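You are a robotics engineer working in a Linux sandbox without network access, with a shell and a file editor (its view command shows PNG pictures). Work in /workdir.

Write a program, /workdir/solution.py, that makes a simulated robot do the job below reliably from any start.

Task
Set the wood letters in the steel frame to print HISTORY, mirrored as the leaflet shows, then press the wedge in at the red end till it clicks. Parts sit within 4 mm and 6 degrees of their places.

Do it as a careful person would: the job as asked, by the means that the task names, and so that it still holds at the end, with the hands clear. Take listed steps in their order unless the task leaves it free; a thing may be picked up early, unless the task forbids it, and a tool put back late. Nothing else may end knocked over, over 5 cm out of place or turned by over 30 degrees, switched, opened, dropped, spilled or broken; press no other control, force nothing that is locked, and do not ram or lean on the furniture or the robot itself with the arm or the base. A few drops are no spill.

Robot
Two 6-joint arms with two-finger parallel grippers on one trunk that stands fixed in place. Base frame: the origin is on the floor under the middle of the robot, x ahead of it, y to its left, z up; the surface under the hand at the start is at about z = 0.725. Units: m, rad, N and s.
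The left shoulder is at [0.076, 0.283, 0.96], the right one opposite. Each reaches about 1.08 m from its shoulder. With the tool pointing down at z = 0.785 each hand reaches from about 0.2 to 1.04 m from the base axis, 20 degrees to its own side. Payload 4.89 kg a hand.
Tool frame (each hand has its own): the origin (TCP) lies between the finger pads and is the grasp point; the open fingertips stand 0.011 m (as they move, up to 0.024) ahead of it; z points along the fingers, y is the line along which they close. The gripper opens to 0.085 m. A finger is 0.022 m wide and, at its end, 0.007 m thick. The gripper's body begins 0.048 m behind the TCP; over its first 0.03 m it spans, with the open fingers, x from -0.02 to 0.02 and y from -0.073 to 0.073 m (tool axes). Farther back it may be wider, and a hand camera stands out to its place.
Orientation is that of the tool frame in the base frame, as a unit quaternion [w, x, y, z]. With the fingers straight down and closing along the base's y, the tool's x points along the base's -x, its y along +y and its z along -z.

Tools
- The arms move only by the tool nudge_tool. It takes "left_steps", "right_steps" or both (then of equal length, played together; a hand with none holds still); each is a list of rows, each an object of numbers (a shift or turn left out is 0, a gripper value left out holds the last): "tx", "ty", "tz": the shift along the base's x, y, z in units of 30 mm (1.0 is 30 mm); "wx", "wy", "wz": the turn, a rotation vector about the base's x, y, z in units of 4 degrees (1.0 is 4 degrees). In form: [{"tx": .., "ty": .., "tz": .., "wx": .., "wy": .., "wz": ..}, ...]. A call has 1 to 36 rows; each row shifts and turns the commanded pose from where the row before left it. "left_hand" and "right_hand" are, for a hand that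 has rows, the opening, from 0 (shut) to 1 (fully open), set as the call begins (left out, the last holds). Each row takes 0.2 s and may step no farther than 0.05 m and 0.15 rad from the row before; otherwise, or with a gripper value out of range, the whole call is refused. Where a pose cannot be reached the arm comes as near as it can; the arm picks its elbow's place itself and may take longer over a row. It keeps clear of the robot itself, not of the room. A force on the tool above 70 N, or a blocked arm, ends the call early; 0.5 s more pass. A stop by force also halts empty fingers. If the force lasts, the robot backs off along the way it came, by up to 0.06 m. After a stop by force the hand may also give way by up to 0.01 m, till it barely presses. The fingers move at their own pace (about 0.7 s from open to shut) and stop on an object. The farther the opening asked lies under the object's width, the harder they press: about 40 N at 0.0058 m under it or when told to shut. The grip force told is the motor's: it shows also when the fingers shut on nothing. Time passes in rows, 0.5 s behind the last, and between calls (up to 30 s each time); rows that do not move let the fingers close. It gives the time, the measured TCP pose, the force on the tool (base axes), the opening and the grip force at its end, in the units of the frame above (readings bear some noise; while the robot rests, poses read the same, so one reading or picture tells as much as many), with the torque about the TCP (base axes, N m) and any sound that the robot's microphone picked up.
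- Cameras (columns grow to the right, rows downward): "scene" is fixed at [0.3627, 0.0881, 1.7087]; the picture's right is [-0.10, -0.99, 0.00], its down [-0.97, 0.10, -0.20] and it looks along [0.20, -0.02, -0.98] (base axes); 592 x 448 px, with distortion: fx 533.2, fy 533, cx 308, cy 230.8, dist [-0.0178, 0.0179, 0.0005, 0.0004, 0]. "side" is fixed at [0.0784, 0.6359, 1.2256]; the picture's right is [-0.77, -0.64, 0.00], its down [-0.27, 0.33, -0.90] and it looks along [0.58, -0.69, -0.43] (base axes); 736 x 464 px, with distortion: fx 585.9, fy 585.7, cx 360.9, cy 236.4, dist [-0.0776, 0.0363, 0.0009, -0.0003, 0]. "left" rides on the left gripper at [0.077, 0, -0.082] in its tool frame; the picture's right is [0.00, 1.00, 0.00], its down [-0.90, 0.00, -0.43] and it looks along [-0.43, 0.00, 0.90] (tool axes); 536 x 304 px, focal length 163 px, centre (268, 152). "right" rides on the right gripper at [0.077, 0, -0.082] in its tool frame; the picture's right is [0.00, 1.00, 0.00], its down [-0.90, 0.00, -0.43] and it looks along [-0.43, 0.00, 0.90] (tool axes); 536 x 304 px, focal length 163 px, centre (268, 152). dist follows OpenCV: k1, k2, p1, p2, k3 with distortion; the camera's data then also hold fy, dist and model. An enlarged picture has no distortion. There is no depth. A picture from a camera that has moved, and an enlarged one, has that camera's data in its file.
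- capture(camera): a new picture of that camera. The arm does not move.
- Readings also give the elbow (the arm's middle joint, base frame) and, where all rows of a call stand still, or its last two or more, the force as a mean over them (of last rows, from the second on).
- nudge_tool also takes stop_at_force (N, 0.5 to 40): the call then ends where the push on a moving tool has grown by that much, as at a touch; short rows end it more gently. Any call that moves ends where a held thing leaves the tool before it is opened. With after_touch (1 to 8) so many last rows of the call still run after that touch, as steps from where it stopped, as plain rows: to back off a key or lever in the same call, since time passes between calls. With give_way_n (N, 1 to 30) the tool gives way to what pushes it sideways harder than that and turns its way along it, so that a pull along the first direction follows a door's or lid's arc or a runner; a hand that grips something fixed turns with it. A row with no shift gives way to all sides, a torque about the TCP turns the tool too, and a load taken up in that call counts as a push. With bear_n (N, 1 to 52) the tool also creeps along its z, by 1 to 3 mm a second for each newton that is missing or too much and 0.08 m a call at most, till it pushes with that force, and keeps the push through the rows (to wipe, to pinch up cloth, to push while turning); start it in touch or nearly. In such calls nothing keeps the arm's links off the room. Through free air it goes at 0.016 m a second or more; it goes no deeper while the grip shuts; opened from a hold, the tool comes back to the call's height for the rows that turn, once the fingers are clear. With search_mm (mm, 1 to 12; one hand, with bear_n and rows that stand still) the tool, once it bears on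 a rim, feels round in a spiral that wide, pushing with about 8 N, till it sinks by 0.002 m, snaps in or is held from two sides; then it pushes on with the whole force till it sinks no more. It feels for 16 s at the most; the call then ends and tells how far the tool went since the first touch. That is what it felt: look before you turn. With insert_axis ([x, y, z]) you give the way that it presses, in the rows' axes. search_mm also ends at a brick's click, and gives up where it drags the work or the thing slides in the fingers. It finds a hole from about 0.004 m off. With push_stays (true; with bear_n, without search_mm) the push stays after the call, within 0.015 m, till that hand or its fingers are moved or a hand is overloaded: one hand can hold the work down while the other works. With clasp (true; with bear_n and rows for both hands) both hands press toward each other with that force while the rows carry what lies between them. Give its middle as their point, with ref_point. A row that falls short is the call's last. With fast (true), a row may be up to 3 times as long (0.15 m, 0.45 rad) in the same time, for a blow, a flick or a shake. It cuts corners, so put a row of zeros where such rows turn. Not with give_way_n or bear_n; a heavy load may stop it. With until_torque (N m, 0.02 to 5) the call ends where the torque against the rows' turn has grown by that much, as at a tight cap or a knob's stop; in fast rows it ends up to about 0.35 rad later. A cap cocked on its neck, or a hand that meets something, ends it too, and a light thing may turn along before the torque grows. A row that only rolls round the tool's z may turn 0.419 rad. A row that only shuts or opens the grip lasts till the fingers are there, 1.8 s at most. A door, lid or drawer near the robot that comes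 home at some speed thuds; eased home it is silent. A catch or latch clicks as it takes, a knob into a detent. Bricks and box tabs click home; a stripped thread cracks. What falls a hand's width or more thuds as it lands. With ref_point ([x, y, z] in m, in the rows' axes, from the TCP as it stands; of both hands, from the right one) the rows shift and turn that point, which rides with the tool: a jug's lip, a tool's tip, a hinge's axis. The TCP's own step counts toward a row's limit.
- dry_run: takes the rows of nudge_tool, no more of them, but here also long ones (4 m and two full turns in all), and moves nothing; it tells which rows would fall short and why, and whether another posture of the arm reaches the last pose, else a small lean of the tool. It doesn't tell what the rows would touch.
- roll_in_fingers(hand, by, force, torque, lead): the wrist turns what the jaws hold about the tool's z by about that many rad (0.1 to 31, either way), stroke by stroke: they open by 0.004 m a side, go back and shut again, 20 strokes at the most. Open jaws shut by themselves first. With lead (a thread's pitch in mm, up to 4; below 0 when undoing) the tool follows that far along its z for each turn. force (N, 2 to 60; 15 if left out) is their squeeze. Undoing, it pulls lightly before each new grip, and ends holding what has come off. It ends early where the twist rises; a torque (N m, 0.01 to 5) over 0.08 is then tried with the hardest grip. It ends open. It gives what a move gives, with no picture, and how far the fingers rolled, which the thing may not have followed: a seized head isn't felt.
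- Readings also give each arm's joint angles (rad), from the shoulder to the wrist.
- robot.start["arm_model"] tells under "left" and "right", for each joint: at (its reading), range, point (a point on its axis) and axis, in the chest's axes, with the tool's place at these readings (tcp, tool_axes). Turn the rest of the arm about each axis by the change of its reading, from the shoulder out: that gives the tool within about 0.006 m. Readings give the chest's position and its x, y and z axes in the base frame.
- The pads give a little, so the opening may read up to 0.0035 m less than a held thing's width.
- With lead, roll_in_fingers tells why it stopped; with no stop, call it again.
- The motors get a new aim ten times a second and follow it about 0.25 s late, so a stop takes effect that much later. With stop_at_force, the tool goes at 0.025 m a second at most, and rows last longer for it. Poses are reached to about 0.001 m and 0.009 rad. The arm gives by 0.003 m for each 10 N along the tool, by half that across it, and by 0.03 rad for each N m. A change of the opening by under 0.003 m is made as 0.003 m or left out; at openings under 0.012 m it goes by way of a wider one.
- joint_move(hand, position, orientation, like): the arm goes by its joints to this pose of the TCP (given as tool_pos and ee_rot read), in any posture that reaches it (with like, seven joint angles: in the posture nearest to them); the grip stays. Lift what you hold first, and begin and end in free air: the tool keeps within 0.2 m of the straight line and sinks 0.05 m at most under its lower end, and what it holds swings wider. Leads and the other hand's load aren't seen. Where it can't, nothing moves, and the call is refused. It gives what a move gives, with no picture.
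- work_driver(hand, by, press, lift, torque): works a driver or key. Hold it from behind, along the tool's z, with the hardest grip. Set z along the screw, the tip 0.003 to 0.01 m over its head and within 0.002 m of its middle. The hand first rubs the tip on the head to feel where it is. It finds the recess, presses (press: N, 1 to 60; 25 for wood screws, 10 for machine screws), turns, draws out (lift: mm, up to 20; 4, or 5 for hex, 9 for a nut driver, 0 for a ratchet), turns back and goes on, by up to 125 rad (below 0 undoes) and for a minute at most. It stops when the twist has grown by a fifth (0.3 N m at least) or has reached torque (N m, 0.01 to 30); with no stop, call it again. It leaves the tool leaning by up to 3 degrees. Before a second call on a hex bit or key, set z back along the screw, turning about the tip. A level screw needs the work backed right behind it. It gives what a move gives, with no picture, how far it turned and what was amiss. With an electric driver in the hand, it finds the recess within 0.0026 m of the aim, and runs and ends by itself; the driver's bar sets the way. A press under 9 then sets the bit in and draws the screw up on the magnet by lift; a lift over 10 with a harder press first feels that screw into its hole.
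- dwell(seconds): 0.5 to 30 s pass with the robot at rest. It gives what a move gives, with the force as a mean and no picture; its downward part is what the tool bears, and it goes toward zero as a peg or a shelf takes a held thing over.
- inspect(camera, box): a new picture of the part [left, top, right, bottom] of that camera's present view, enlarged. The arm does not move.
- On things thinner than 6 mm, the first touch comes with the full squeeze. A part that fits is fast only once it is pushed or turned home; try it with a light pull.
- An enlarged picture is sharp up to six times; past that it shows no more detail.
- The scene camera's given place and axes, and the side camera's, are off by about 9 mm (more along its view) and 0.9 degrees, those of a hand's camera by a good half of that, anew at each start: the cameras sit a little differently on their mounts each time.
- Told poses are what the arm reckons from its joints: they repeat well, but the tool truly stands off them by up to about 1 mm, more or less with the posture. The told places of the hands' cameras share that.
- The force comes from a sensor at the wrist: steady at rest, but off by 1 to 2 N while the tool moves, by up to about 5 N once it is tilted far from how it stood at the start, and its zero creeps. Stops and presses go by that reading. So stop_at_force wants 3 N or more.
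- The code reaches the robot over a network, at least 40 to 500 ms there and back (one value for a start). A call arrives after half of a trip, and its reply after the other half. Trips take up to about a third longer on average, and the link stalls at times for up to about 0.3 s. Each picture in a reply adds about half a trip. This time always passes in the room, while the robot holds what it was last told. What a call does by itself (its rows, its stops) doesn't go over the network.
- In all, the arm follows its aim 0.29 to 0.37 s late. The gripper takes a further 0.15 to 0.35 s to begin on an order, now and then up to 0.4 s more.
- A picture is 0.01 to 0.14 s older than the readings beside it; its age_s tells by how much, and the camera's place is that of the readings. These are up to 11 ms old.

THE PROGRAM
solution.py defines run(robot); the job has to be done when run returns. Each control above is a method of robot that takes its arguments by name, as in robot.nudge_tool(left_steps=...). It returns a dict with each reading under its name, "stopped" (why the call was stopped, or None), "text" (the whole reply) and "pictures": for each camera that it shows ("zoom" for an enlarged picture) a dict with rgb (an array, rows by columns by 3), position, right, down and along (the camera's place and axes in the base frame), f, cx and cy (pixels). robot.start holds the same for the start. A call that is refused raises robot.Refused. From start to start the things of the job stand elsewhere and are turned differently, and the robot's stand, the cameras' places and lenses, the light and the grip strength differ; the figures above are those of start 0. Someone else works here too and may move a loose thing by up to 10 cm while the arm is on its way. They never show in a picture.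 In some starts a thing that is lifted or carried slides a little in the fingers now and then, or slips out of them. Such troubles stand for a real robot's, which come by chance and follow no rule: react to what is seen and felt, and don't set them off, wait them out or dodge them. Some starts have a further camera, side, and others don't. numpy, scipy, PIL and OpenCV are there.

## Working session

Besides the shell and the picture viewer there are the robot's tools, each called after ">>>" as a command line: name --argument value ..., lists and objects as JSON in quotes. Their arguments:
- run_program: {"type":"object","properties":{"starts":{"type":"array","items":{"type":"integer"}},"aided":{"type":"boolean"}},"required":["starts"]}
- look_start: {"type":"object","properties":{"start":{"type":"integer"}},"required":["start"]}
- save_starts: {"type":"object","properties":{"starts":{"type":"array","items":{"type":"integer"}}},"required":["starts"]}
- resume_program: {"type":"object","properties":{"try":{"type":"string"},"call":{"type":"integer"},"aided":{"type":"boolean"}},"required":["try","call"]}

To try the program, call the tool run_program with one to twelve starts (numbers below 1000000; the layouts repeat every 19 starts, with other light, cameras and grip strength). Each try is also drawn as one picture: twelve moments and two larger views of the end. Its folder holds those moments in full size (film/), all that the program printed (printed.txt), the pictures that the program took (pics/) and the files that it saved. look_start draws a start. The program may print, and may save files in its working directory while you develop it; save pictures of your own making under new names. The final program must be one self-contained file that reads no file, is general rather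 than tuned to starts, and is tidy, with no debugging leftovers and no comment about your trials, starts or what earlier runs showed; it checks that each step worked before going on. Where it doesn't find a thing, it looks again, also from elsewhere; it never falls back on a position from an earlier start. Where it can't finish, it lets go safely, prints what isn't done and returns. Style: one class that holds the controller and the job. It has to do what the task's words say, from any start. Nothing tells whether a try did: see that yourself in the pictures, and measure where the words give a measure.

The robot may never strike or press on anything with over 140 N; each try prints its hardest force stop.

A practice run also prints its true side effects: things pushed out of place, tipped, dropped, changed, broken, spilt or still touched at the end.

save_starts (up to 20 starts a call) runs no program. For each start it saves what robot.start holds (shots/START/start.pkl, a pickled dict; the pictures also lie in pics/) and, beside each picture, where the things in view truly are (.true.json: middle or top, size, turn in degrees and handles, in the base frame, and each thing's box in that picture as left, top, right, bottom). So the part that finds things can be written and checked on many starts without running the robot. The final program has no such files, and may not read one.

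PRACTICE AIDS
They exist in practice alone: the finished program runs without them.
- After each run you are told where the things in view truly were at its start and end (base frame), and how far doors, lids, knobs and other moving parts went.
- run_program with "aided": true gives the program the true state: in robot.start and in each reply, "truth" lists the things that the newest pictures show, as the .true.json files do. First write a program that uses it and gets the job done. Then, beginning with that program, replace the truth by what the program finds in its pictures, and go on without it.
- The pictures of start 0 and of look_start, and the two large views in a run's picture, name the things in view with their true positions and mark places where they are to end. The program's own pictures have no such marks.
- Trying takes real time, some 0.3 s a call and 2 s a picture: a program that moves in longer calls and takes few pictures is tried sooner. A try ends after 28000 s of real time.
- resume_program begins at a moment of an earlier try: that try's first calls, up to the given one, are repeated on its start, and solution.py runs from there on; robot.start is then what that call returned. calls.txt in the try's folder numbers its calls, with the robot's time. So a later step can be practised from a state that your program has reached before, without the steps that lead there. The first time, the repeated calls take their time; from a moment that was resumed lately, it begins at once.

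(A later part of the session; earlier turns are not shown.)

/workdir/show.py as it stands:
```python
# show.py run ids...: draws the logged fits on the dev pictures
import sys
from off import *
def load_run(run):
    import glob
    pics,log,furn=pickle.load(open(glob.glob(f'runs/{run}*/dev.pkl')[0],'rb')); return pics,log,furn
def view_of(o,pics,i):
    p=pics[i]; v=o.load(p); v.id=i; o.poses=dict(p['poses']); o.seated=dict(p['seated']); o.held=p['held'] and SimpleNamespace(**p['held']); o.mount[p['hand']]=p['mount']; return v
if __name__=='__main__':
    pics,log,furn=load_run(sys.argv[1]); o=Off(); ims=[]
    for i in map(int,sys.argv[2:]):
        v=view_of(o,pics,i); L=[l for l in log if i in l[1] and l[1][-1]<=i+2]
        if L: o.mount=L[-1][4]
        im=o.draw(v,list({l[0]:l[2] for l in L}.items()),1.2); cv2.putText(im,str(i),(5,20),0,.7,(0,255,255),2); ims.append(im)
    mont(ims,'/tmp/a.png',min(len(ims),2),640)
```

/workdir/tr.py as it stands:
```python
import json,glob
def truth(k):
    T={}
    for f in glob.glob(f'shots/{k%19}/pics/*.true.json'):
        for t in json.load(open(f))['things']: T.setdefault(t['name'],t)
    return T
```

```bash
cd /workdir && awk '/SUM DROP H/{f=1} f' runs/018_start93/log.txt | grep -v "^  #.*hand': 1.0" | cut -c1-150 | head -150
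```

```text
SUM DROP H [532.  -82.9 791.3] yaw -77.8 up [0.015 0.051 0.999]
  #72 t=173 l x3 {'left_hand': 0.62} -> [530.7, -82.4, 815.1] F[-0.1, -0.2, -0.3] w52.8 
  #73 t=175 l x3 {'left_hand': 0.0} -> [530.7, -82.4, 815.1] F[-0.2, -0.5, -0.2] w0.0 
  #74 t=176 l x1 {} -> [530.7, -82.4, 815.1] F[-0.1, -0.4, -0.5] w0.0 
Trying again: H slipped out of the fingers.
  #75 t=180 l x15 {} -> [400.3, 479.8, 950.5] F[-0.4, -0.1, -0.2] w0.0 
    search(0.3s) H v[29] 0.64 [538.8 -74.4 753.1] yaw -90.4 up [ 0.006 -0.439  0.899]
    accept H True truth [0.539, -0.074, 0.754] 90.0 26
PICK H right merit 3.8 opening 46 width 32 [420.  -60.  741.2] yaw -60.0 up [0. 0. 1.]
  #80 t=189 r x6 {'right_hand': 0.541} -> [568.7, -73.5, 814.4] F[0.7, -1.7, 1.0] w46.4 
    fit H v[31] 0.82 [538.8 -74.3 752.7] yaw -90.5 up [ 0.001 -0.442  0.897]
    fit H v[29, 31] 0.81 [538.9 -74.3 753. ] yaw -90.5 up [ 0.001 -0.441  0.897]
  #82 t=192 r x10 {'stop_at_force': 8} -> [549.2, -74.0, 774.8] F[0.7, -1.0, 1.1] w46.4 
  #83 t=194 r x1 {'right_hand': 0.0} -> [549.4, -74.4, 774.7] F[1.5, -1.2, 0.8] w31.9 
  #84 t=195 r x3 {} -> [549.8, -74.4, 814.9] F[0.8, -1.4, 0.3] w31.9 
  #85 t=198 r x7 {} -> [420.3, -60.0, 785.8] F[0.4, -0.8, -0.7] w31.9 
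  #86 t=201 r x15 {'stop_at_force': 4} -> [420.5, -60.1, 760.0] F[0.6, -0.3, 0.2] w31.9 stopped in row 13 (right hand): the force on the tool changed 
  #87 t=202 r x1 {'right_hand': 0.518} -> [420.4, -60.2, 760.0] F[0.5, -0.2, 0.2] w43.5 
  #88 t=204 r x4 {} -> [420.0, -60.5, 815.0] F[-0.4, 0.3, -1.1] w43.5 
    search(0.3s) H v[32] 0.83 [420.8 -59.9 734.9] yaw -60.2 up [0.002 0.007 1.   ]
    accept H True truth [0.421, -0.06, 0.737] 120.0 0
PICK H right merit 4.1 opening 54 width 40 
  #91 t=210 r x11 {'right_hand': 0.635} -> [420.7, -59.2, 815.0] F[-0.2, 0.2, -0.1] w54.0 
    fit H v[33] 0.84 [420.9 -60.3 735.3] yaw -60.0 up [0.007 0.002 1.   ]
    fit H v[32, 33] 0.79 [420.6 -60.  735.6] yaw -60.2 up [ 0.002 -0.001  1.   ]
  #93 t=213 r x13 {'stop_at_force': 8} -> [420.7, -59.2, 759.3] F[0.5, -0.2, 0.1] w54.0 
  #94 t=215 r x1 {'right_hand': 0.0} -> [420.7, -59.2, 759.5] F[0.7, -0.4, 0.0] w40.1 
  #95 t=217 r x4 {} -> [420.8, -60.5, 815.1] F[0.3, -0.4, -1.2] w40.1 
  #96 t=219 r x5 {} -> [551.3, -157.7, 815.2] F[0.1, -1.3, -1.2] w40.1 
    search(0.1s) H v[34] 0.63 [ 551.  -158.9  790.7] yaw -90.4 up [-0.015  0.007  1.   ]
    grip change [-1.3 -0.5  0.7] [-0.   0.6  0. ]
    fit frame v[34] 0.59 [552.2  -7.8 732.2] yaw -90.1 up [0.001 0.004 1.   ]
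  #98 t=221 r x4 {} -> [552.6, -95.3, 802.9] F[0.0, -0.3, 0.0] w40.1 
  #99 t=223 r x8 {'stop_at_force': 14} -> [552.1, -95.5, 773.2] F[0.0, 0.0, -0.2] w40.1 
  #100 t=225 r x4 {'stop_at_force': 8} -> [552.2, -98.4, 774.3] F[-0.1, -0.7, -0.9] w40.1 
  #101 t=226 r x1 {'right_hand': 0.553} -> [552.1, -98.3, 774.1] F[0.3, -0.7, -0.5] w46.7 
  #102 t=228 r x3 {} -> [552.2, -97.3, 814.9] F[-0.1, -0.1, -1.4] w46.7 
    search(0.1s) H v[35] 0.68 [552.7 -99.1 745. ] yaw -89.8 up [-0.006  0.015  1.   ]
    seat H True [ 0.1  0.7 -1.5] [0.6 0.4 0.3]
PICK I right merit 0.3 opening 54 width 40 [ 360.  -150.   741.2] yaw 30.0 up [0. 0. 1.]
  #106 t=234 r x7 {'right_hand': 0.635} -> [425.8, -158.4, 815.0] F[-0.8, 0.5, -1.8] w54.3 
    fit I v[37] 0.82 [ 461.3 -152.4  733.6] yaw -148.3 up [ 1.     0.004 -0.01 ]
    fit I v[25, 26, 27, 37] 0.69 [ 460.8 -152.5  734. ] yaw -171.4 up [ 1.    -0.    -0.009]
  #108 t=238 r x14 {'stop_at_force': 8} -> [450.2, -155.2, 758.2] F[-0.4, 0.0, -1.1] w54.3 
  #109 t=241 r x1 {'right_hand': 0.0} -> [450.1, -155.2, 758.3] F[-0.4, 0.3, -1.1] w40.1 
  #110 t=242 r x4 {} -> [449.7, -154.4, 815.2] F[-0.7, -0.2, -2.7] w40.1 
  #111 t=246 r x14 {} -> [381.3, -138.0, 772.4] F[2.6, -1.8, 1.7] w40.1 
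  #112 t=249 r x15 {'stop_at_force': 4} -> [380.9, -138.0, 748.2] F[2.6, -1.9, 1.6] w40.1 stopped in row 12 (right hand): the force on the tool change
  #113 t=250 r x1 {'right_hand': 0.612} -> [380.9, -138.0, 748.3] F[2.5, -1.9, 2.0] w52.8 
  #114 t=252 r x5 {} -> [437.3, -105.2, 774.0] F[1.4, -2.0, 2.1] w52.8 
    search(0.3s) I v[38] 0.77 [ 361.  -150.1  734.9] yaw 30.2 up [0.016 0.004 1.   ]
    accept I True truth [0.361, -0.15, 0.737] 30.0 0
PICK I right merit 4.4 opening 54 width 40 
  #117 t=258 r x1 {'right_hand': 0.635} -> [356.6, -153.0, 814.6] F[0.2, 0.3, -0.1] w54.3 
    fit I v[39] 0.79 [ 360.9 -150.1  735.1] yaw 30.1 up [0.016 0.001 1.   ]
    fit I v[38, 39] 0.80 [ 360.8 -150.1  735.1] yaw 30.3 up [0.016 0.005 1.   ]
  #119 t=262 r x13 {'stop_at_force': 8} -> [357.8, -151.7, 759.0] F[-0.4, -0.4, 0.6] w54.3 
  #120 t=264 r x1 {'right_hand': 0.0} -> [357.8, -151.8, 759.2] F[-0.9, -0.7, 0.5] w40.1 
  #121 t=265 r x4 {} -> [357.3, -151.9, 815.0] F[0.7, -0.3, -1.2] w40.1 
  #122 t=269 r x14 {} -> [513.8, -130.5, 814.2] F[0.1, -0.1, -0.7] w8.0 stopped in row 13 (right hand): the held thing left the tool; the commanded po
Trying again: I slipped out of the fingers.
    search(0.3s) I v[40] 0.17 [ 515.7 -117.7  738.7] yaw -62.7 up [ 0.018 -0.211  0.977]
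    accept I False truth [0.487, -0.137, 0.743] -49.0 0
IDENTIFY ['I'] [ 514. -130.  741.]
    search(1.7s) I v[41, 42, 43] 0.78 [ 487.2 -136.7  741.2] yaw -49.4 up [-0.007  0.006  1.   ]
    search(2.4s) I v[41, 42, 43] 0.30 [ 507.5 -101.5  758.2] yaw 1.2 up [-0.072 -0.027 -0.997]
    accept I True truth [0.487, -0.137, 0.743] -49.0 0
PICK I right merit 4.2 opening 32 width 18 [ 400.  -150.   741.2] yaw -60.0 up [0. 0. 1.]
  #133 t=296 r x6 {'right_hand': 0.376} -> [486.6, -137.6, 815.0] F[0.4, -0.1, -0.3] w31.9 
    fit I v[45] 0.77 [ 487.5 -136.6  740.8] yaw -49.5 up [-0.001  0.005  1.   ]
    fit I v[41, 42, 43, 45] 0.78 [ 487.2 -136.7  741.2] yaw -49.4 up [-0.007  0.004  1.   ]
  #135 t=300 r x11 {'stop_at_force': 8} -> [486.8, -137.6, 766.1] F[0.7, -0.7, 0.3] w31.9 
  #136 t=301 r x1 {'right_hand': 0.0} -> [486.8, -137.6, 766.1] F[0.7, -0.7, 0.4] w18.1 
  #137 t=303 r x4 {} -> [487.4, -137.3, 815.3] F[0.0, 0.2, -0.2] w18.1 
  #138 t=304 r x4 {} -> [399.9, -149.9, 786.9] F[-0.1, 0.0, -0.6] w18.1 
  #139 t=308 r x15 {'stop_at_force': 4} -> [400.0, -149.9, 760.6] F[0.2, -0.1, 0.6] w18.1 stopped in row 13 (right hand): the force on the tool change
  #140 t=309 r x1 {'right_hand': 0.353} -> [399.9, -149.8, 760.6] F[0.1, -0.1, 0.5] w29.6 
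  #141 t=311 r x4 {} -> [399.7, -150.1, 815.4] F[-0.2, 0.1, -1.2] w29.6 
    search(0.3s) I v[46] 0.80 [ 401.2 -149.6  734.1] yaw -60.2 up [-0.01   0.014  1.   ]
    accept I True truth [0.4, -0.15, 0.737] -60.0 0
PICK I right merit 4.3 opening 54 width 40 
  #144 t=316 r x10 {'right_hand': 0.635} -> [402.8, -154.4, 814.5] F[-0.1, 0.1, -0.2] w54.3 
    fit I v[47] 0.85 [ 400.6 -149.8  735.3] yaw -60.2 up [0.006 0.003 1.   ]
    fit I v[46, 47] 0.83 [ 400.7 -149.9  734.9] yaw -60.2 up [0.001 0.005 1.   ]
  #146 t=320 r x13 {'stop_at_force': 8} -> [402.5, -152.9, 758.1] F[-0.2, -0.1, 0.5] w54.3 
  #147 t=322 r x1 {'right_hand': 0.0} -> [402.6, -152.9, 758.2] F[-0.4, -0.2, 0.9] w40.1 
  #148 t=324 r x4 {} -> [402.8, -153.9, 815.0] F[0.3, -0.2, -1.1] w40.1 
  #149 t=328 r x19 {} -> [552.3, -64.6, 814.8] F[-0.5, -0.6, -0.8] w40.1 
    search(0.1s) I v[48] 0.64 [553.  -68.2 791.7] yaw -90.2 up [0.003 0.011 1.   ]
    grip change [-0.3 -0.4 -0.7] [-0.   0.5  0. ]
    fit frame v[48] 0.57 [552.5  -8.3 732.2] yaw -90.3 up [0.001 0.004 1.   ]
    search(0.0s) H v[48] 0.73 [552.5 -99.1 744.8] yaw -90.2 up [-0.003  0.025  1.   ]
    seat H True [-0.5  0.6 -1.7] [1.2 0.2 0.1]
  #151 t=330 r x1 {} -> [551.9, -68.2, 801.5] F[0.3, 0.3, -0.2] w40.1 
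  #152 t=332 r x8 {'stop_at_force': 14} -> [552.0, -68.1, 770.8] F[-0.9, -0.6, 0.5] w40.1 
  #153 t=334 r x4 {'stop_at_force': 8} -> [552.3, -70.4, 771.4] F[-1.2, 2.5, 0.8] w40.1 
  #154 t=336 r x1 {'right_hand': 0.553} -> [552.3, -70.6, 771.5] F[-0.4, 0.3, 0.3] w46.7 
  #155 t=337 r x3 {} -> [552.0, -71.8, 814.9] F[0.0, -0.1, -1.1] w46.7 
    search(0.0s) I v[49] 0.74 [552.7 -73.7 744.9] yaw -90.9 up [-0.032  0.019  0.999]
    seat I True [-0.5  0.7 -1.7] [ 0.9  1.9 -0.6]
PICK S right merit 4.0 opening 54 width 40 
  #157 t=339 r x5 {'right_hand': 0.635} -> [600.6, -251.4, 815.1] F[0.2, 0.2, 0.1] w53.6 
    fit S v[50] 0.83 [ 600.2 -249.3  740.8] yaw 85.3 up [0.009 0.01  1.   ]
    fit S v[19, 50] 0.79 [ 600.1 -249.8  741.2] yaw 85.4 up [0.006 0.007 1.   ]
  #159 t=343 r x11 {'stop_at_force': 8} -> [600.3, -251.4, 764.9] F[-0.1, -0.4, -0.6] w53.6 
  #160 t=345 r x1 {'right_hand': 0.0} -> [600.2, -251.3, 765.0] F[0.4, 0.1, 0.6] w40.1 
  #161 t=347 r x4 {} -> [600.5, -251.3, 815.2] F[0.1, 0.6, -0.5] w40.1 
  #162 t=352 r x22 {} -> [552.4, -106.1, 815.2] F[-0.8, -1.0, 0.4] w40.1 
    search(0.2s) S v[51] 0.70 [ 552.3 -108.3  791.1] yaw -90.4 up [-0.015  0.004  1.   ]
    grip change [-1.1 -0.1  0.3] [ 0.   1.1 -0. ]
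    fit frame v[51] 0.53 [552.4  -8.4 732.2] yaw -90.5 up [0.001 0.004 1.   ]
    search(0.1s) I v[51] 0.82 [552.5 -74.  745.3] yaw -89.7 up [-0.015  0.031  0.999]
    seat I True [-0.1  0.8 -1.3] [1.5 1.  0.8]
  #164 t=354 r x3 {} -> [551.9, -47.4, 802.3] F[0.2, -0.1, -0.7] w40.1 
  #165 t=356 r x8 {'stop_at_force': 14} -> [552.0, -47.6, 771.9] F[0.2, 0.9, 0.1] w40.1 
  #166 t=358 r x4 {'stop_at_force': 8} -> [552.3, -50.6, 771.4] F[0.0, 0.8, 0.0] w40.1 
  #167 t=359 r x1 {'right_hand': 0.553} -> [553.0, -51.5, 771.6] F[0.3, 0.4, -0.2] w46.7 
  #168 t=361 r x3 {} -> [552.3, -50.4, 815.1] F[0.9, 0.1, -0.4] w46.7 
    search(0.0s) S v[52] 0.79 [552.7 -53.6 744.4] yaw -88.6 up [0.001 0.034 0.999]
    seat S True [ 0.6  0.7 -2.1] [1.7 0.1 1.9]
PICK T left merit 3.8 opening 54 width 40 
  #170 t=365 r x14 {} -> [399.3, -479.9, 949.2] F[0.5, 0.3, 0.2] w46.7 
  #171 t=368 l x11 {'left_hand': 0.635} -> [676.0, 169.0, 814.5] F[0.0, 0.2, -0.3] w54.0 
    fit T v[53] 0.86 [660.8 169.9 738.9] yaw 143.3 up [0.141 0.099 0.985]
    fit T v[17, 53] 0.84 [660.8 169.7 738.5] yaw 143.2 up [0.142 0.107 0.984]
  #173 t=372 l x12 {'stop_at_force': 8} -> [664.9, 170.6, 762.5] F[0.4, -0.5, -0.2] w54.0 
  #174 t=374 l x1 {'left_hand': 0.0} -> [664.8, 170.6, 762.5] F[0.1, -0.1, 0.3] w40.1 
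  #175 t=375 l x4 {} -> [665.0, 169.6, 815.1] F[0.1, -0.3, 0.0] w40.1 
  #176 t=379 l x16 {} -> [551.3, -24.3, 815.5] F[-0.4, -0.4, -0.1] w40.1 
    search(0.1s) T v[54] 0.68 [551.3 -24.  790.4] yaw -90.6 up [0.01  0.001 1.   ]
    grip change [-0.4  0.   1.3] [ 0.   0.3 -0. ]
    fit frame v[54] 0.60 [552.   -9.9 732.2] yaw -89.5 up [0.001 0.004 1.   ]
    search(0.0s) S v[54] 0.76 [552.2 -53.5 744.4] yaw -88.4 up [-0.013 -0.018  1.   ]
    seat S True [-1.1 -0.2 -2.1] [-1.3  0.8  1.1]
  #178 t=381 l x1 {} -> [552.0, -27.6, 803.7] F[-0.2, 0.0, -0.1] w40.1 
  #179 t=383 l x8 {'stop_at_force': 14} -> [551.5, -26.8, 772.2] F[0.1, -0.1, -0.1] w40.1 
  #180 t=385 l x4 {'stop_at_force': 8} -> [551.6, -29.6, 772.5] F[1.2, 2.9, 0.2] w40.1 
  #181 t=386 l x1 {'left_hand': 0.553} -> [551.4, -29.8, 772.5] F[-0.5, 0.0, 0.0] w46.7 
  #182 t=388 l x3 {} -> [551.6, -30.3, 814.9] F[-0.5, -0.3, -0.3] w46.7 
    search(0.0s) T v[55] 0.78 [551.5 -28.8 745.4] yaw -89.2 up [-0.01  -0.003  1.   ]
    seat T True [ 0.3 -0.6 -1.1] [-0.4  0.7  0.3]
PICK O left merit 4.1 opening 54 width 40 
  #184 t=391 l x12 {'left_hand': 0.635} -> [598.8, 245.4, 814.6] F[-0.4, -0.5, -0.2] w53.6 
    fit O v[56] 0.85 [600.4 245.7 741.6] yaw 0.3 up [ 0.006 -0.003  1.   ]
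    fit O v[16, 56] 0.84 [600.3 245.7 741.7] yaw 0.3 up [ 0.005 -0.003  1.   ]
  #186 t=395 l x11 {'stop_at_force': 8} -> [599.8, 245.6, 765.1] F[-0.4, -0.1, 0.5] w53.6 
  #187 t=397 l x1 {'left_hand': 0.0} -> [599.8, 245.6, 765.3] F[-0.1, -0.1, 0.1] w40.1 
  #188 t=398 l x4 {} -> [599.6, 245.8, 814.4] F[-0.8, -0.3, -0.6] w40.1 
  #189 t=402 l x12 {} -> [551.3, -58.4, 815.2] F[-0.7, -0.5, 0.1] w40.1 
    search(0.1s) O v[57] 0.68 [551.4 -58.8 790.8] yaw -89.3 up [-0.009  0.004  1.   ]
```

```bash
cd /workdir && awk '/PICK wedge/{f=1} f' runs/018_start93/log.txt | cut -c1-150 | head -120 | grep -v "^  #.*hand': 1.0"
```

```text
PICK wedge right merit 4.1 opening 54 width 40 
  #234 t=477 r x12 {'right_hand': 0.635} -> [532.3, -216.5, 815.7] F[0.1, 0.3, -0.5] w54.3 
    fit wedge v[70] 0.78 [ 533.3 -212.5  740.7] yaw 93.1 up [-0.001  0.002  1.   ]
    fit wedge v[22, 23, 24, 70] 0.74 [ 533.2 -213.   741.6] yaw 93.0 up [0. 0. 1.]
  #236 t=480 r x11 {'stop_at_force': 8} -> [532.8, -216.0, 765.0] F[0.7, 0.3, 0.0] w54.3 
  #237 t=482 r x1 {'right_hand': 0.0} -> [532.9, -216.0, 765.2] F[0.2, 0.5, 0.2] w40.1 
  #238 t=484 r x4 {} -> [532.8, -216.3, 815.3] F[0.3, 0.5, -0.8] w40.1 
  #239 t=489 r x23 {} -> [551.9, 36.7, 814.6] F[-0.3, -0.6, -0.3] w40.1 
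    search(0.1s) wedge v[71] 0.73 [551.7  32.5 784.2] yaw -90.1 up [-0.068  0.004  0.998]
    grip change [-1.1 -0.3  6.6] [-0.  4.  0.]
    fit frame v[71] 0.61 [551.4  -7.3 732.2] yaw -90.4 up [0.001 0.004 1.   ]
    search(0.0s) Y v[71] 0.81 [552.3  63.  744.7] yaw -89.8 up [-0.004  0.028  1.   ]
    seat Y True [ 0.8  0.4 -1.6] [1.4 0.3 0.6]
  #241 t=491 r x3 {} -> [552.2, 94.4, 808.8] F[0.4, 0.0, -0.3] w40.1 
  #242 t=494 r x8 {'stop_at_force': 14} -> [552.2, 94.2, 777.2] F[0.2, -0.2, 0.9] w40.1 
  #243 t=495 r x3 {'stop_at_force': 8} -> [552.3, 94.7, 777.4] F[0.4, -5.2, 1.7] w40.1 
  #244 t=497 r x1 {'right_hand': 0.553} -> [552.0, 95.2, 777.3] F[0.4, 0.5, 0.9] w47.7 
  #245 t=498 r x3 {} -> [552.6, 99.3, 815.3] F[-0.3, 0.6, -0.4] w47.7 
    search(0.1s) wedge v[72] 0.28 [552.4  88.6 745.5] yaw -90.9 up [0.001 0.004 1.   ]
    seat wedge False [ 1.4  0.2 -0.8] [-0.  -0.  -0.4]
    fit frame v[72] 0.46 [552.3  -7.3 732.2] yaw -91.9 up [0.001 0.004 1.   ]
Trying again: wedge is not seen in its place.
IDENTIFY ['wedge'] [552.  88. 747.]
  #247 t=503 r x16 {} -> [400.2, -479.5, 949.4] F[-0.1, 0.9, -0.1] w47.7 
    search(2.8s) wedge v[73, 74, 75] 0.67 [558.9  88.7 746.9] yaw -91.7 up [ 0.    -0.003  1.   ]
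    search(3.7s) wedge v[73, 74, 75] 0.49 [559.2  89.3 748.1] yaw -95.2 up [ 0.98  -0.012 -0.2  ]
    accept wedge True truth [0.559, 0.089, 0.747] -92.0 0
  #254 t=524 l x20 {} -> [399.1, 480.3, 949.3] F[-0.6, -0.5, -0.1] w85.1 
    fit frame v[76] 0.56 [555.5  -7.5 732.2] yaw -91.6 up [0.001 0.004 1.   ]
    search(0.1s) H v[76] 0.75 [553.6 -98.6 744.9] yaw -91.9 up [-0.008  0.005  1.   ]
    seat H True [-0.2  0.8 -1.6] [ 0.   0.5 -0.3]
    search(0.1s) I v[76] 0.75 [556.4 -73.5 742. ] yaw -91.8 up [-0.015  0.041  0.999]
    seat I False [-0.2  2.9 -4.5] [ 2.1  1.  -0.2]
Trying again: I is not seen in its place.
    search(0.3s) I v[77] 0.82 [554.6 -73.7 744.7] yaw -92.2 up [0.014 0.015 1.   ]
    accept I True truth [0.554, -0.074, 0.747] 88.0 0
    fit frame v[78] 0.62 [556.   -7.7 732.2] yaw -91.9 up [0.001 0.004 1.   ]
    search(0.0s) H v[78] 0.75 [553.6 -98.7 744.9] yaw -91.9 up [-0.005  0.003  1.   ]
    seat H True [-0.3  0.8 -1.7] [-0.1  0.3  0. ]
    search(0.0s) I v[78] 0.73 [556.3 -73.6 742.3] yaw -91.9 up [-0.006  0.042  0.999]
    seat I False [-0.1  2.6 -4.3] [2.2 0.4 0. ]
Trying again: I is not seen in its place.
    search(0.4s) I v[79] 0.82 [554.3 -73.8 745.1] yaw -92.0 up [0.017 0.003 1.   ]
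    accept I True truth [0.554, -0.074, 0.747] 88.0 0
    fit frame v[80] 0.65 [556.1  -7.8 732.2] yaw -91.9 up [0.001 0.004 1.   ]
    search(0.0s) H v[80] 0.74 [553.6 -98.6 745.2] yaw -91.9 up [-0.01   0.003  1.   ]
    seat H True [-0.4  0.7 -1.4] [-0.1  0.7  0. ]
    search(0.0s) I v[80] 0.74 [556.4 -73.7 742.2] yaw -91.8 up [-0.006  0.046  0.999]
    seat I False [-0.1  2.6 -4.3] [2.4 0.5 0.1]
Trying again: I is not seen in its place.
    search(0.5s) I v[81] 0.80 [554.7 -73.9 744.8] yaw -92.2 up [0.019 0.008 1.   ]
    accept I True truth [0.554, -0.074, 0.747] 88.0 0
    fit frame v[82] 0.62 [556.1  -7.9 732.2] yaw -91.9 up [0.001 0.004 1.   ]
    search(0.0s) H v[82] 0.75 [553.6 -98.7 745.3] yaw -91.9 up [-0.011  0.002  1.   ]
    seat H True [-0.4  0.6 -1.3] [-0.1  0.7  0. ]
    search(0.0s) I v[82] 0.72 [556.3 -73.8 742.3] yaw -91.9 up [-0.007  0.041  0.999]
    seat I False [-0.1  2.5 -4.2] [2.1 0.5 0. ]
Trying again: I is not seen in its place.
    search(0.8s) I v[83] 0.79 [554.7 -73.9 744.9] yaw -92.2 up [0.023 0.007 1.   ]
    accept I True truth [0.554, -0.074, 0.747] 88.0 0
    fit frame v[84] 0.63 [556.   -7.8 732.2] yaw -92.0 up [0.001 0.004 1.   ]
    search(0.1s) H v[84] 0.75 [553.4 -98.6 745.2] yaw -91.9 up [-0.013  0.001  1.   ]
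    seat H True [-0.4  0.6 -1.3] [-0.2  0.8  0. ]
    search(0.0s) I v[84] 0.75 [556.  -73.6 742.6] yaw -91.9 up [-0.012  0.038  0.999]
    seat I True [-0.1  2.4 -3.9] [1.9 0.8 0. ]
    search(0.0s) S v[84] 0.76 [555.3 -52.6 744.8] yaw -91.2 up [ 0.008 -0.005  1.   ]
    seat S True [-0.5  0.9 -1.7] [-0.5 -0.4  0.7]
    fit frame v[85] 0.65 [555.8  -7.8 732.2] yaw -92.0 up [0.001 0.004 1.   ]
    search(0.0s) T v[85] 0.77 [556.6 -28.4 743.1] yaw -91.5 up [-0.006  0.034  0.999]
    seat T True [ 0.6  1.7 -3.4] [1.7 0.4 0.6]
    search(0.0s) O v[85] 0.80 [556.2   2.2 745.7] yaw -91.0 up [ 0.01  -0.002  1.   ]
    seat O True [-0.6  0.2 -0.7] [-0.3 -0.5  1. ]
    search(0.0s) R v[85] 0.78 [557.4  34.5 745.1] yaw -92.0 up [ 0.005 -0.002  1.   ]
    seat R True [-0.7  0.2 -1.3] [-0.3 -0.2  0. ]
    fit frame v[86] 0.66 [555.3  -7.3 732.2] yaw -92.1 up [0.001 0.004 1.   ]
    search(0.0s) Y v[86] 0.80 [558.7  63.8 744.4] yaw -91.8 up [-0.014  0.004  1.   ]
    seat Y True [ 0.1  0.8 -2. ] [-0.   0.9  0.3]
  #277 t=550 r x15 {} -> [400.3, -480.1, 950.7] F[0.5, 0.3, -0.4] w85.1 
  #278 t=553 l x12 {'left_hand': 0.0} -> [557.4, 89.8, 814.1] F[-0.7, -0.2, 0.0] w0.0 
    fit frame v[87] 0.67 [556.2  -8.  732.2] yaw -91.6 up [0.001 0.004 1.   ]
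  #280 t=557 l x14 {'stop_at_force': 4} -> [558.1, 89.7, 780.8] F[-0.8, -0.5, 1.1] w0.0 stopped in row 14 (left hand): the force on the tool changed b
  #281 t=560 l x8 {'bear_n': 5} -> [558.3, 89.6, 780.7] F[-1.4, 0.0, 5.2] w0.0 
  #282 t=561 l x2 {'bear_n': 5} -> [558.4, 89.6, 780.7] F[-1.3, 0.3, 5.1] w0.0 
  #283 t=563 l x8 {'bear_n': 12} -> [558.6, 90.0, 780.6] F[-1.5, -0.5, 11.7] w0.0 
  #284 t=566 l x8 {'bear_n': 20} -> [558.8, 90.1, 780.5] F[-4.3, -0.3, 21.6] w0.0 
  #285 t=568 l x8 {'bear_n': 28} -> [558.7, 90.3, 780.3] F[-2.5, -0.3, 28.0] w0.0 
  #286 t=570 l x8 {'bear_n': 36} -> [558.5, 89.9, 779.7] F[-6.0, -1.2, 36.3] w0.0 
     TEXT heard: snap
  #287 t=574 l x13 {} -> [556.6, 91.8, 794.2] F[-0.8, -0.3, 0.0] w0.0 
  #288 t=575 l x2 {} -> [559.0, 89.6, 814.9] F[-0.9, -0.9, -0.1] w0.0 
  #289 t=578 l x12 {} -> [399.8, 479.5, 950.2] F[-1.3, -0.5, 0.1] w0.0 
    fit frame v[88] 0.61 [556.3  -7.8 732.2] yaw -92.0 up [0.001 0.004 1.   ]
    search(0.0s) H v[88] 0.75 [553.7 -98.6 745.2] yaw -92.0 up [-0.013  0.     1.   ]
    seat H True [-0.5  0.6 -1.4] [-0.2  0.8  0. ]
    search(0.0s) I v[88] 0.74 [556.7 -73.8 741.9] yaw -91.9 up [-0.003  0.041  0.999]
    seat I False [ 0.1  2.7 -4.6] [2.1 0.3 0.1]
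Trying again: I is not seen in its place.
    search(0.3s) I v[89] 0.80 [554.8 -73.5 744.9] yaw -92.2 up [0.022 0.006 1.   ]
    accept I True truth [0.554, -0.074, 0.747] 88.0 0
    fit frame v[90] 0.62 [556.2  -7.8 732.2] yaw -92.0 up [0.001 0.004 1.   ]
    search(0.0s) H v[90] 0.76 [553.6 -98.5 745.3] yaw -92.0 up [-0.013  0.002  1.   ]
    seat H True [-0.5  0.6 -1.3] [-0.1  0.8  0. ]
    search(0.0s) I v[90] 0.73 [556.5 -73.7 742.2] yaw -92.0 up [-0.006  0.041  0.999]
```

```bash
cd /workdir && python show.py 018_start93 71 72; sed -n 238,247p runs/018_start93/calls.txt | cut -c1-250; ls runs/018_start93 runs/018_start93/film
```

```text
238 483.7 s nudge_tool
239 489.2 s nudge_tool
240 489.4 s inspect
241 491.0 s nudge_tool
242 493.5 s nudge_tool
243 494.9 s nudge_tool
244 496.9 s nudge_tool
245 498.4 s nudge_tool
246 498.6 s inspect
247 502.8 s nudge_tool
runs/018_start93:
calls.txt
dev.pkl
film
film.png
log.txt
pics
printed.txt
solution.py

runs/018_start93/film:
00_0s.png
01_30s.png
02_58s.png
03_91s.png
04_122s.png
05_167s.png
06_198s.png
07_249s.png
08_312s.png
09_391s.png
10_489s.png
11_597s.png
```

View /tmp/a.png

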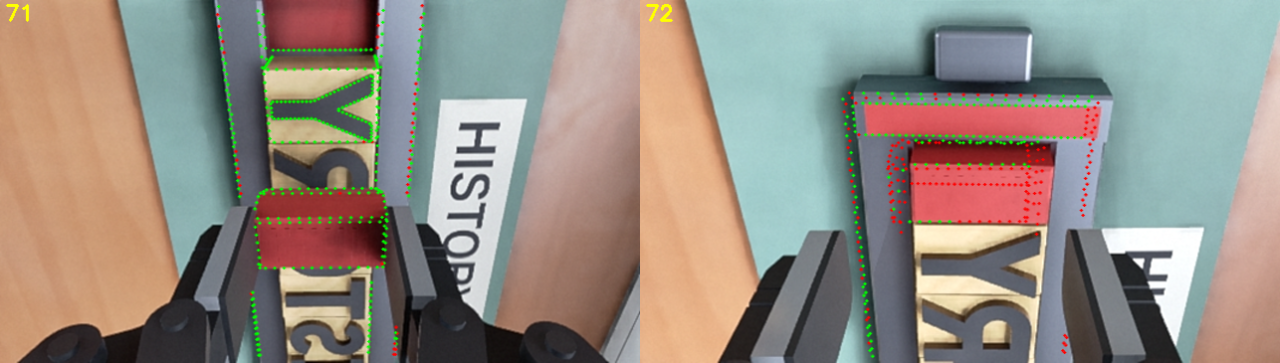

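```bash
cd /workdir && cat xp.py; cat > solution.py <<'EOF'
def run(robot):
    def tr(tag):
        o=robot.inspect(camera='right',box=[130,60,400,220])
        print(tag,[(t['name'][:12],t['centre'],t['yaw'],t.get('tilt')) for t in o['truth'] if 'wedge' in t['name'] or 'frame' in t['name']])
    def mv(rows,**k):
        o=robot.nudge_tool(right_steps=rows,**k); print(o['right_tool_pos'],o['right_ft_force'],o['right_width'],o['stopped'])
    tr('after slide')
    mv([{}],right_hand=0.553); tr('opened')
    for k in range(3):
        mv([{'ty':0.045,'tz':0.42}]); tr('up')
EOF
```

```text
import numpy as np
def mk(robot,hand='left'):
    def go(shift,n=4,z=4,w=(0,0,0),**k):
        rows=[dict(tx=shift[0]/30/n,ty=shift[1]/30/n,tz=shift[2]/30/n,wx=w[0]/4/n,wy=w[1]/4/n,wz=w[2]/4/n)]*n+[dict(tx=0)]*z
        r=robot.nudge_tool(**{hand+'_steps':rows},**k)
        print(np.round(shift,1),k,np.round(np.array(r[hand+'_tool_pos'])*1000,1),r[hand+'_ft_force'],r[hand+'_wrist_torque'],(r['stopped'] or '')[:70],'SNAP' if 'heard' in r['text'] else '')
        return r
    return go
```

>>> resume_program --try "018_start93" --call 243 --aided true

```text
start 93: the program ran to its end; ended at 502 s after 9 calls; force stops 0; side effects: none; picture: runs/019_start93/film.png
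truly, at the start (base frame, m): steel type frame middle [0.552, 0.0, 0.738], turned -90.0 degrees; wood letter h middle [0.465, 0.18, 0.741], turned 155.0 degrees; wood letter i middle [0.459, -0.153, 0.734], turned -169.0 degrees; wood letter s middle [0.6, -0.25, 0.743], turned -95.0 degrees; wood letter t middle [0.661, 0.17, 0.74], turned 143.0 degrees; wood letter o middle [0.6, 0.246, 0.743], turned 0.0 degrees; wood letter r middle [0.518, 0.247, 0.743], turned 90.0 degrees; wood letter y middle [0.602, -0.182, 0.743], turned 180.0 degrees; red locking wedge middle [0.533, -0.213, 0.741], turned 93.0 degrees; wood type board middle [0.56, 0.0, 0.728], turned -90.0 degrees; pocket diary middle [0.727, 0.376, 0.733], turned -75.0 degrees; blue folder middle [0.865, -0.439, 0.986], turned -89.0 degrees; stack of papers middle [0.865, -0.436, 0.973], turned -90.0 degrees; black folder middle [0.867, -0.434, 0.96], turned -90.0 degrees; stack of papers middle [0.865, -0.436, 0.947], turned -91.0 degrees; black folder middle [0.865, -0.435, 0.933], turned -91.0 degrees
truly, at the end (base frame, m): steel type frame middle [0.559, 0.001, 0.738], turned -92.0 degrees; wood letter h middle [0.555, -0.098, 0.747], turned 88.0 degrees; wood letter i middle [0.556, -0.073, 0.747], turned 88.0 degrees; wood letter s middle [0.557, -0.052, 0.747], turned 88.0 degrees; wood letter t middle [0.558, -0.027, 0.747], turned -92.0 degrees; wood letter o middle [0.558, 0.003, 0.747], turned -92.0 degrees; wood letter r middle [0.56, 0.035, 0.747], turned -92.0 degrees; wood letter y middle [0.561, 0.065, 0.747], turned -93.0 degrees; red locking wedge middle [0.561, 0.09, 0.747], turned -92.0 degrees; wood type board middle [0.565, 0.001, 0.728], turned -91.0 degrees; wood type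 leaflet middle [0.811, -0.072, 0.858], turned -92.0 degrees; pocket diary middle [0.727, 0.376, 0.733], turned -75.0 degrees; mouse mat middle [0.4, 0.735, 0.726], turned -58.0 degrees; disc player play key middle [0.881, 0.235, 0.765], slid to -0.0 (shut 0.0, open 0.002); disc player middle [0.938, 0.315, 0.744], turned -88.0 degrees; folded glasses middle [0.93, 0.355, 0.787], turned -60.0 degrees
truly, parts that move: disc player play key slides from 0 (shut) to 2 (open) mm: -0 at the start, -0 to -0 on the way, -0 at the end; disc player lid turns from 0 (shut) to 75 (open) degrees: -0 at the start, -0 to -0 on the way, -0 at the end
after slide [('steel type f', [0.552, 0.0, 0.738], -90.0, 0), ('red locking ', [0.552, 0.089, 0.748], -90.0, 2)]
[0.5528, 0.0948, 0.7774] [0.2, 0.4, 0.4] 0.0467 None
opened [('steel type f', [0.559, 0.001, 0.738], -92.0, 0), ('red locking ', [0.562, 0.091, 0.747], -92.0, 6)]
[0.553, 0.0986, 0.7898] [0.5, -0.6, 0.5] 0.0467 None
up [('steel type f', [0.559, 0.001, 0.738], -92.0, 0), ('red locking ', [0.561, 0.09, 0.747], -92.0, 0)]
[0.5521, 0.0994, 0.8024] [-0.4, 0.3, 0.2] 0.0467 None
up [('steel type f', [0.559, 0.001, 0.738], -92.0, 0), ('red locking ', [0.561, 0.09, 0.747], -92.0, 0)]
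[0.5527, 0.1006, 0.8148] [0.1, 0.6, -0.7] 0.0467 None
up [('steel type f', [0.559, 0.001, 0.738], -92.0, 0), ('red locking ', [0.561, 0.09, 0.747], -92.0, 0)]
```

```bash
cd /workdir; grep -B7 -A14 "not where they were" runs/018_start42/log.txt | grep -v "^  #.*hand': 1.0" | cut -c1-140; echo ======; grep -B6 -A12 "not where they were" runs/018_start51/log.txt | grep -v "^  #.*hand': 1.0" | cut -c1-140
```

```text
  #211 t=553 l x4 {} -> [459.6, 209.8, 814.7] F[0.6, -0.2, -0.1] w40.2 
  #212 t=554 l x5 {} -> [582.5, 98.5, 814.7] F[0.4, 0.0, 0.0] w40.2 
    search(0.1s) T v[67] 0.73 [582.2  98.3 790.4] yaw 176.9 up [ 0.024 -0.002  1.   ]
    grip change [ 0.3 -0.2  0.5] [ 0.   1.5 -0. ]
    fit frame v[67] 0.62 [599.4  97.8 730.4] yaw 176.5 up [-0.004  0.     1.   ]
    search(0.0s) S v[67] 0.74 [552.5 100.6 742.4] yaw 178.8 up [ 0.037 -0.057  0.998]
    seat S False [ 4.  0. -2.] [-3.2 -2.4  2.2]
Trying again: the frame or the letters in it are not where they were.
  #214 t=558 l x11 {} -> [599.3, 97.7, 815.4] F[0.2, -0.4, -0.7] w40.2 
  #216 t=563 l x19 {} -> [599.0, 97.5, 814.9] F[0.0, -0.3, -0.1] w40.2 
    search(0.6s) frame v[68, 69] 0.51 [600.1  97.9 730.6] yaw 176.3 up [0.008 0.008 1.   ]
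  #218 t=569 l x19 {} -> [534.3, 101.4, 824.5] F[0.5, 0.1, -0.6] w40.2 
    fit frame v[70] 0.48 [597.9  97.7 730.6] yaw 176.3 up [0.008 0.008 1.   ]
    search(0.0s) H v[70] 0.69 [506.  102.6 743.5] yaw 176.6 up [0.006 0.001 1.   ]
    seat H True [ 0.8  1.1 -2. ] [-0.4  0.1  0.3]
    search(0.0s) I v[70] 0.70 [531.5 102.6 745.3] yaw 176.8 up [-0.014 -0.001  1.   ]
    seat I True [-0.5 -0.5 -0. ] [-0.6  1.2  0.5]
    search(0.0s) S v[70] 0.69 [552.8 100.8 745. ] yaw 177.7 up [-0.016 -0.031  0.999]
    seat S True [-0.3 -0.  -0.1] [-2.3  1.3  1.4]
  #220 t=572 l x12 {} -> [529.3, 29.1, 1008.9] F[-0.4, -0.8, -0.3] w40.2 
  #222 t=575 l x8 {} -> [578.8, 210.5, 785.1] F[0.6, -0.6, 0.3] w40.2 
  #223 t=578 l x15 {'stop_at_force': 4} -> [579.5, 209.9, 765.4] F[0.3, -0.4, 1.5] w40.2 stopped in row 11 (left hand): the force on the too
======
  #261 t=699 r x23 {} -> [630.6, 48.0, 815.1] F[-0.4, 0.8, -0.2] w40.0 
    search(0.1s) T v[83] 0.69 [631.1  47.8 791.6] yaw -16.6 up [ 0.013 -0.001  1.   ]
    grip change [ 0.7 -0.  -0.3] [-0.   1.2  0. ]
    fit frame v[83] 0.40 [613.   53.6 730.6] yaw -16.3 up [-0.009 -0.     1.   ]
    search(0.0s) S v[83] 0.73 [657.6  39.6 744.5] yaw -15.2 up [-0.036 -0.033  0.999]
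    seat S False [ 4.  -0.9  0.1] [-1.9  1.5  1.1]
Trying again: the frame or the letters in it are not where they were.
  #263 t=702 r x11 {} -> [613.9, 53.5, 815.8] F[0.0, 0.1, -1.0] w40.0 
  #265 t=708 r x19 {} -> [614.3, 53.4, 815.8] F[-0.1, 0.2, -0.4] w40.0 
    search(0.7s) frame v[84, 85] 0.51 [613.3  52.5 732.1] yaw -16.4 up [-0.001  0.002  1.   ]
  #267 t=713 r x19 {} -> [676.3, 34.8, 826.9] F[-0.3, -0.4, 0.1] w40.0 
    fit frame v[86] 0.50 [615.9  52.2 732.1] yaw -16.8 up [-0.001  0.002  1.   ]
    search(0.1s) H v[86] 0.68 [702.3  25.1 747.8] yaw -16.8 up [ 0.015 -0.009  1.   ]
    seat H True [-0.7 -1.   1.6] [-0.7 -0.9 -0. ]
    search(0.0s) I v[86] 0.69 [678.4  33.2 746.9] yaw -16.6 up [ 0.009 -0.01   1.   ]
    seat I True [-0.2 -0.1  0.7] [-0.7 -0.6  0.2]
    search(0.0s) S v[86] 0.71 [658.2  39.7 746.4] yaw -15.8 up [ 0.    -0.018  1.   ]
    seat S True [-0.3  0.2  0.2] [-1.1 -0.1  1. ]
  #269 t=716 r x9 {} -> [530.5, -29.3, 1010.1] F[-0.7, 0.6, 0.0] w40.0 
--
  #321 t=818 r x1 {'right_hand': 0.0} -> [652.7, -183.2, 766.0] F[0.2, 0.6, 0.4] w40.0 
  #322 t=819 r x4 {} -> [651.9, -183.0, 814.9] F[-0.3, 1.0, -0.6] w40.0 
  #323 t=824 r x20 {} -> [544.1, 73.1, 814.7] F[-0.4, 0.0, 0.0] w40.0 
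    search(0.1s) Y v[99] 0.71 [544.8  72.9 792. ] yaw -16.3 up [0.017 0.003 1.   ]
    grip change [ 0.9  0.  -1.1] [ 0.   1.3 -0. ]
    fit frame v[99] 0.34 [613.6  52.1 732.1] yaw -16.5 up [-0.001  0.002  1.   ]
Trying again: the frame or the letters in it are not where they were.
  #325 t=828 r x11 {} -> [614.5, 51.7, 814.9] F[0.0, 0.5, 0.1] w40.0 
  #327 t=833 r x19 {} -> [614.0, 52.1, 814.5] F[-0.2, 0.3, -0.5] w40.0 
    search(0.6s) frame v[100, 101] 0.51 [613.2  52.6 731.8] yaw -16.4 up [-0.     0.002  1.   ]
  #329 t=838 r x19 {} -> [677.1, 33.3, 826.3] F[-0.4, 0.8, -0.8] w40.0 
    fit frame v[102] 0.45 [615.7  52.  731.8] yaw -16.7 up [-0.     0.002  1.   ]
    search(0.0s) H v[102] 0.69 [702.5  25.  746.9] yaw -17.0 up [ 0.019 -0.02   1.   ]
    seat H True [-0.4 -0.9  0.9] [-1.3 -1.1 -0.3]
    search(0.0s) I v[102] 0.68 [678.4  32.7 746.6] yaw -16.5 up [ 0.002 -0.033  0.999]
    seat I True [-0.3 -0.4  0.6] [-2.  -0.1  0.2]
    search(0.0s) S v[102] 0.65 [657.6  39.9 745. ] yaw -15.0 up [-0.032 -0.029  0.999]
    seat S True [-1.3  0.5 -1. ] [-1.8  1.8  1.7]
  #331 t=840 r x2 {} -> [606.6, 54.0, 826.5] F[0.3, 0.7, 0.8] w40.0 
```

```bash
cd /workdir && python show.py 018_start51 14 15 99 102; grep "frame" runs/018_start51/log.txt | grep -v Trying | sed -E 's/.*(v\[[0-9, ]*\]) (0\.[0-9]+).*/\1 \2/' | tr '\n' ' '
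```

```text
v[14, 15] 0.65 v[28] 0.50 v[77] 0.46 v[80] 0.39 v[83] 0.40 v[84, 85] 0.51 v[86] 0.50 v[90] 0.75 v[93] 0.75 v[96] 0.76 v[99] 0.34 v[100, 101] 0.51 v[102] 0.45 v[103] 0.47 v[107] 0.74 v[109] 0.71 v[110] 0.73 v[111] 0.68 v[113] 0.60 v[115] 0.73 v[116] 0.64 v[117] 0.70 v[118] 0.71 
```

View /tmp/a.png

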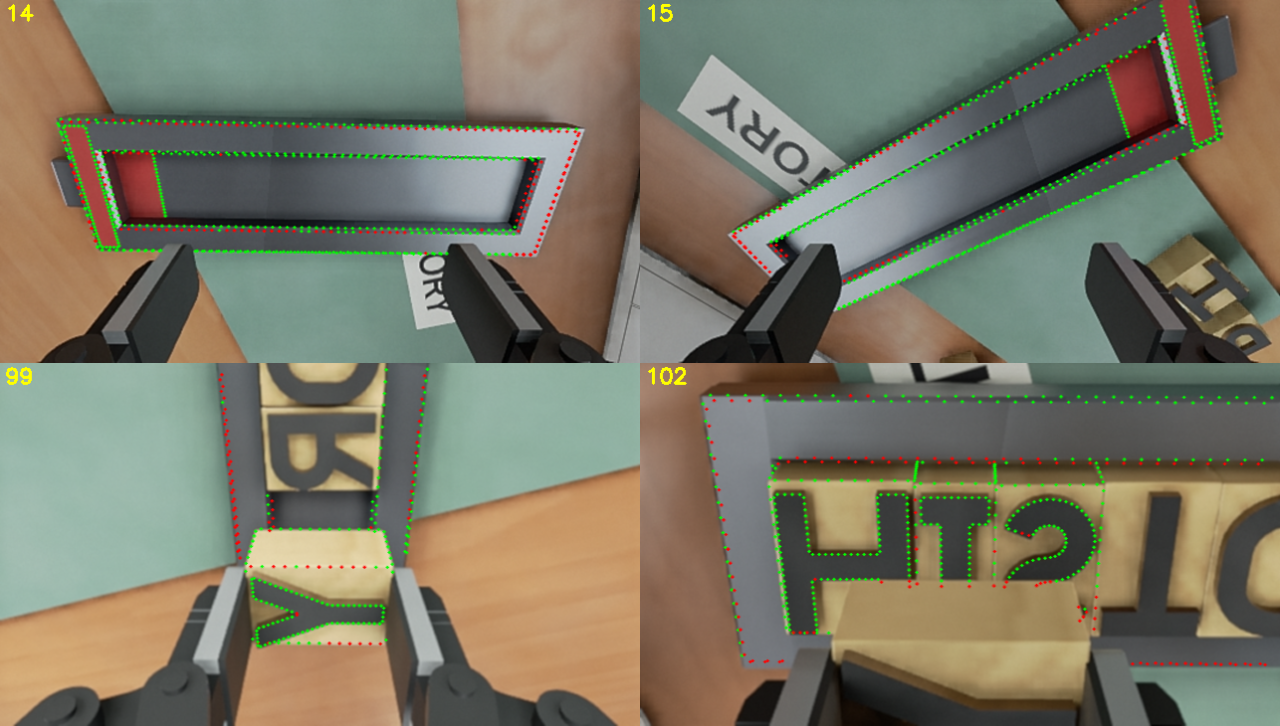

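```bash
cd /workdir && grep -h "mount\|frame v\[14\|frame v\[84\|frame v\[9[036]" runs/018_start51/log.txt | cut -c1-140; sed -n '/search.*v\[4\]/,/mount/p' runs/018_start51/log.txt | cut -c1-140 | head -14;  grep -h mount runs/01[78]*/log.txt; python -c "
from tr import truth
for k in (13,0,4,8): print(truth(k)['steel type frame'])"
```

```text
    mount right [ 1.5 -1.4  1.3] [-0.44 -0.5  -0.24] misfit 0.205
    mount left [-1.7  5.7  5.5] [ 0.58  0.26 -0.11] misfit 0.093
    search(0.6s) frame v[14, 15] 0.65 [614.   52.5 730.6] yaw -16.3 up [-0.009 -0.     1.   ]
    search(0.7s) frame v[84, 85] 0.51 [613.3  52.5 732.1] yaw -16.4 up [-0.001  0.002  1.   ]
    fit frame v[90] 0.75 [615.8  51.8 732.1] yaw -16.4 up [-0.001  0.002  1.   ]
    fit frame v[93] 0.75 [613.7  52.  732.1] yaw -16.3 up [-0.001  0.002  1.   ]
    fit frame v[96] 0.76 [613.6  52.3 732.1] yaw -16.2 up [-0.001  0.002  1.   ]
    search(0.6s) I v[4] 0.76 [ 516.5 -133.3  741.2] yaw 63.9 up [ 0.096 -0.208  0.973]
  #13 t=27 r x3 {'right_hand': 1.0} -> [545.5, -123.7, 815.0] F[-1.3, -0.3, -0.4] w85.2 
    search(0.5s) I v[5] 0.75 [ 516.1 -132.9  740.5] yaw 63.9 up [ 0.092 -0.136  0.987]
  #15 t=31 r x11 {'right_hand': 1.0} -> [516.5, -132.2, 821.0] F[0.1, 0.3, 0.3] w85.2 
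    search(0.5s) I v[6] 0.79 [ 516.7 -133.7  741.8] yaw 64.1 up [ 0.087 -0.2    0.976]
  #17 t=35 r x11 {'right_hand': 1.0} -> [493.2, -141.3, 818.9] F[0.4, 0.9, 0.3] w85.2 
    search(0.5s) I v[7] 0.76 [ 515.7 -133.3  741.2] yaw 64.4 up [ 0.103 -0.191  0.976]
  #19 t=39 r x11 {'right_hand': 1.0} -> [515.8, -133.9, 822.1] F[-0.3, 0.3, 0.9] w85.2 
    search(0.5s) I v[8] 0.74 [ 516.5 -132.8  741.3] yaw 64.3 up [ 0.111 -0.207  0.972]
    mount right [ 1.5 -1.4  1.3] [-0.44 -0.5  -0.24] misfit 0.205
    mount right [-2.2  3.1  1. ] [ 0.19 -0.03  0.05] misfit 0.135
    mount left [ 2.5 -0.2  3.4] [ 0.01 -0.48 -0.38] misfit 0.119
    mount right [-3.3  2.  -1.4] [ 0.03  0.71 -0.55] misfit 0.152
    mount left [ 0.7 -1.6 -1.8] [ 0.32  0.63 -0.11] misfit 0.135
    mount right [0.8 2.2 5.1] [-0.16 -0.08  0.68] misfit 0.101
    mount left [0.3 4.2 6.4] [ 0.28 -0.2  -0.29] misfit 0.142
    mount right [  4.2   7.4 -13.8] [ 0.69 -0.02 -0.52] misfit 0.189
    mount left [-3.7  6.  -4.5] [ 1.12 -0.2   0.64] misfit 0.175
    mount right [2.7 0.4 3.2] [ 0.34 -0.23  0.52] misfit 0.179
    mount left [ 2.6  3.4 -3.6] [ 0.71 -1.11  1.23] misfit 0.429
    mount left [-0.   1.6 -4.1] [-0.05 -0.3  -0.22] misfit 0.076
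    mount right [-2.4  0.3 -0.5] [0.67 0.31 0.33] misfit 0.102
    mount left [  1.9   3.4 -10.1] [-0.27 -0.25  0.78] misfit 0.129
    mount right [ 1.5 -1.4  1.3] [-0.44 -0.5  -0.24] misfit 0.205
    mount left [-1.7  5.7  5.5] [ 0.58  0.26 -0.11] misfit 0.093
    mount right [ 5.  -1.2 -0.2] [ 0.41 -0.1   0.5 ] misfit 0.152
    mount left [-1.2  5.4 -5.6] [ 0.93  0.2  -0.36] misfit 0.113
{'name': 'steel type frame', 'centre': [0.607, 0.054, 0.738], 'size': [0.263, 0.073, 0.014], 'yaw': -16.0, 'tilt': 0, 'foot_top_z': [0.731, 0.745], 'box': [232, 267, 369, 362]}
{'name': 'steel type frame', 'centre': [0.602, 0.05, 0.738], 'size': [0.263, 0.073, 0.014], 'yaw': -90.0, 'tilt': 0, 'foot_top_z': [0.731, 0.745], 'box': [271, 268, 411, 357]}
{'name': 'steel type frame', 'centre': [0.606, 0.098, 0.738], 'size': [0.263, 0.073, 0.014], 'yaw': 177.0, 'tilt': 0, 'foot_top_z': [0.731, 0.745], 'box': [214, 306, 402, 362]}
{'name': 'steel type frame', 'centre': [0.535, 0.032, 0.738], 'size': [0.263, 0.073, 0.014], 'yaw': 144.0, 'tilt': 0, 'foot_top_z': [0.731, 0.745], 'box': [295, 297, 422, 375]}
```

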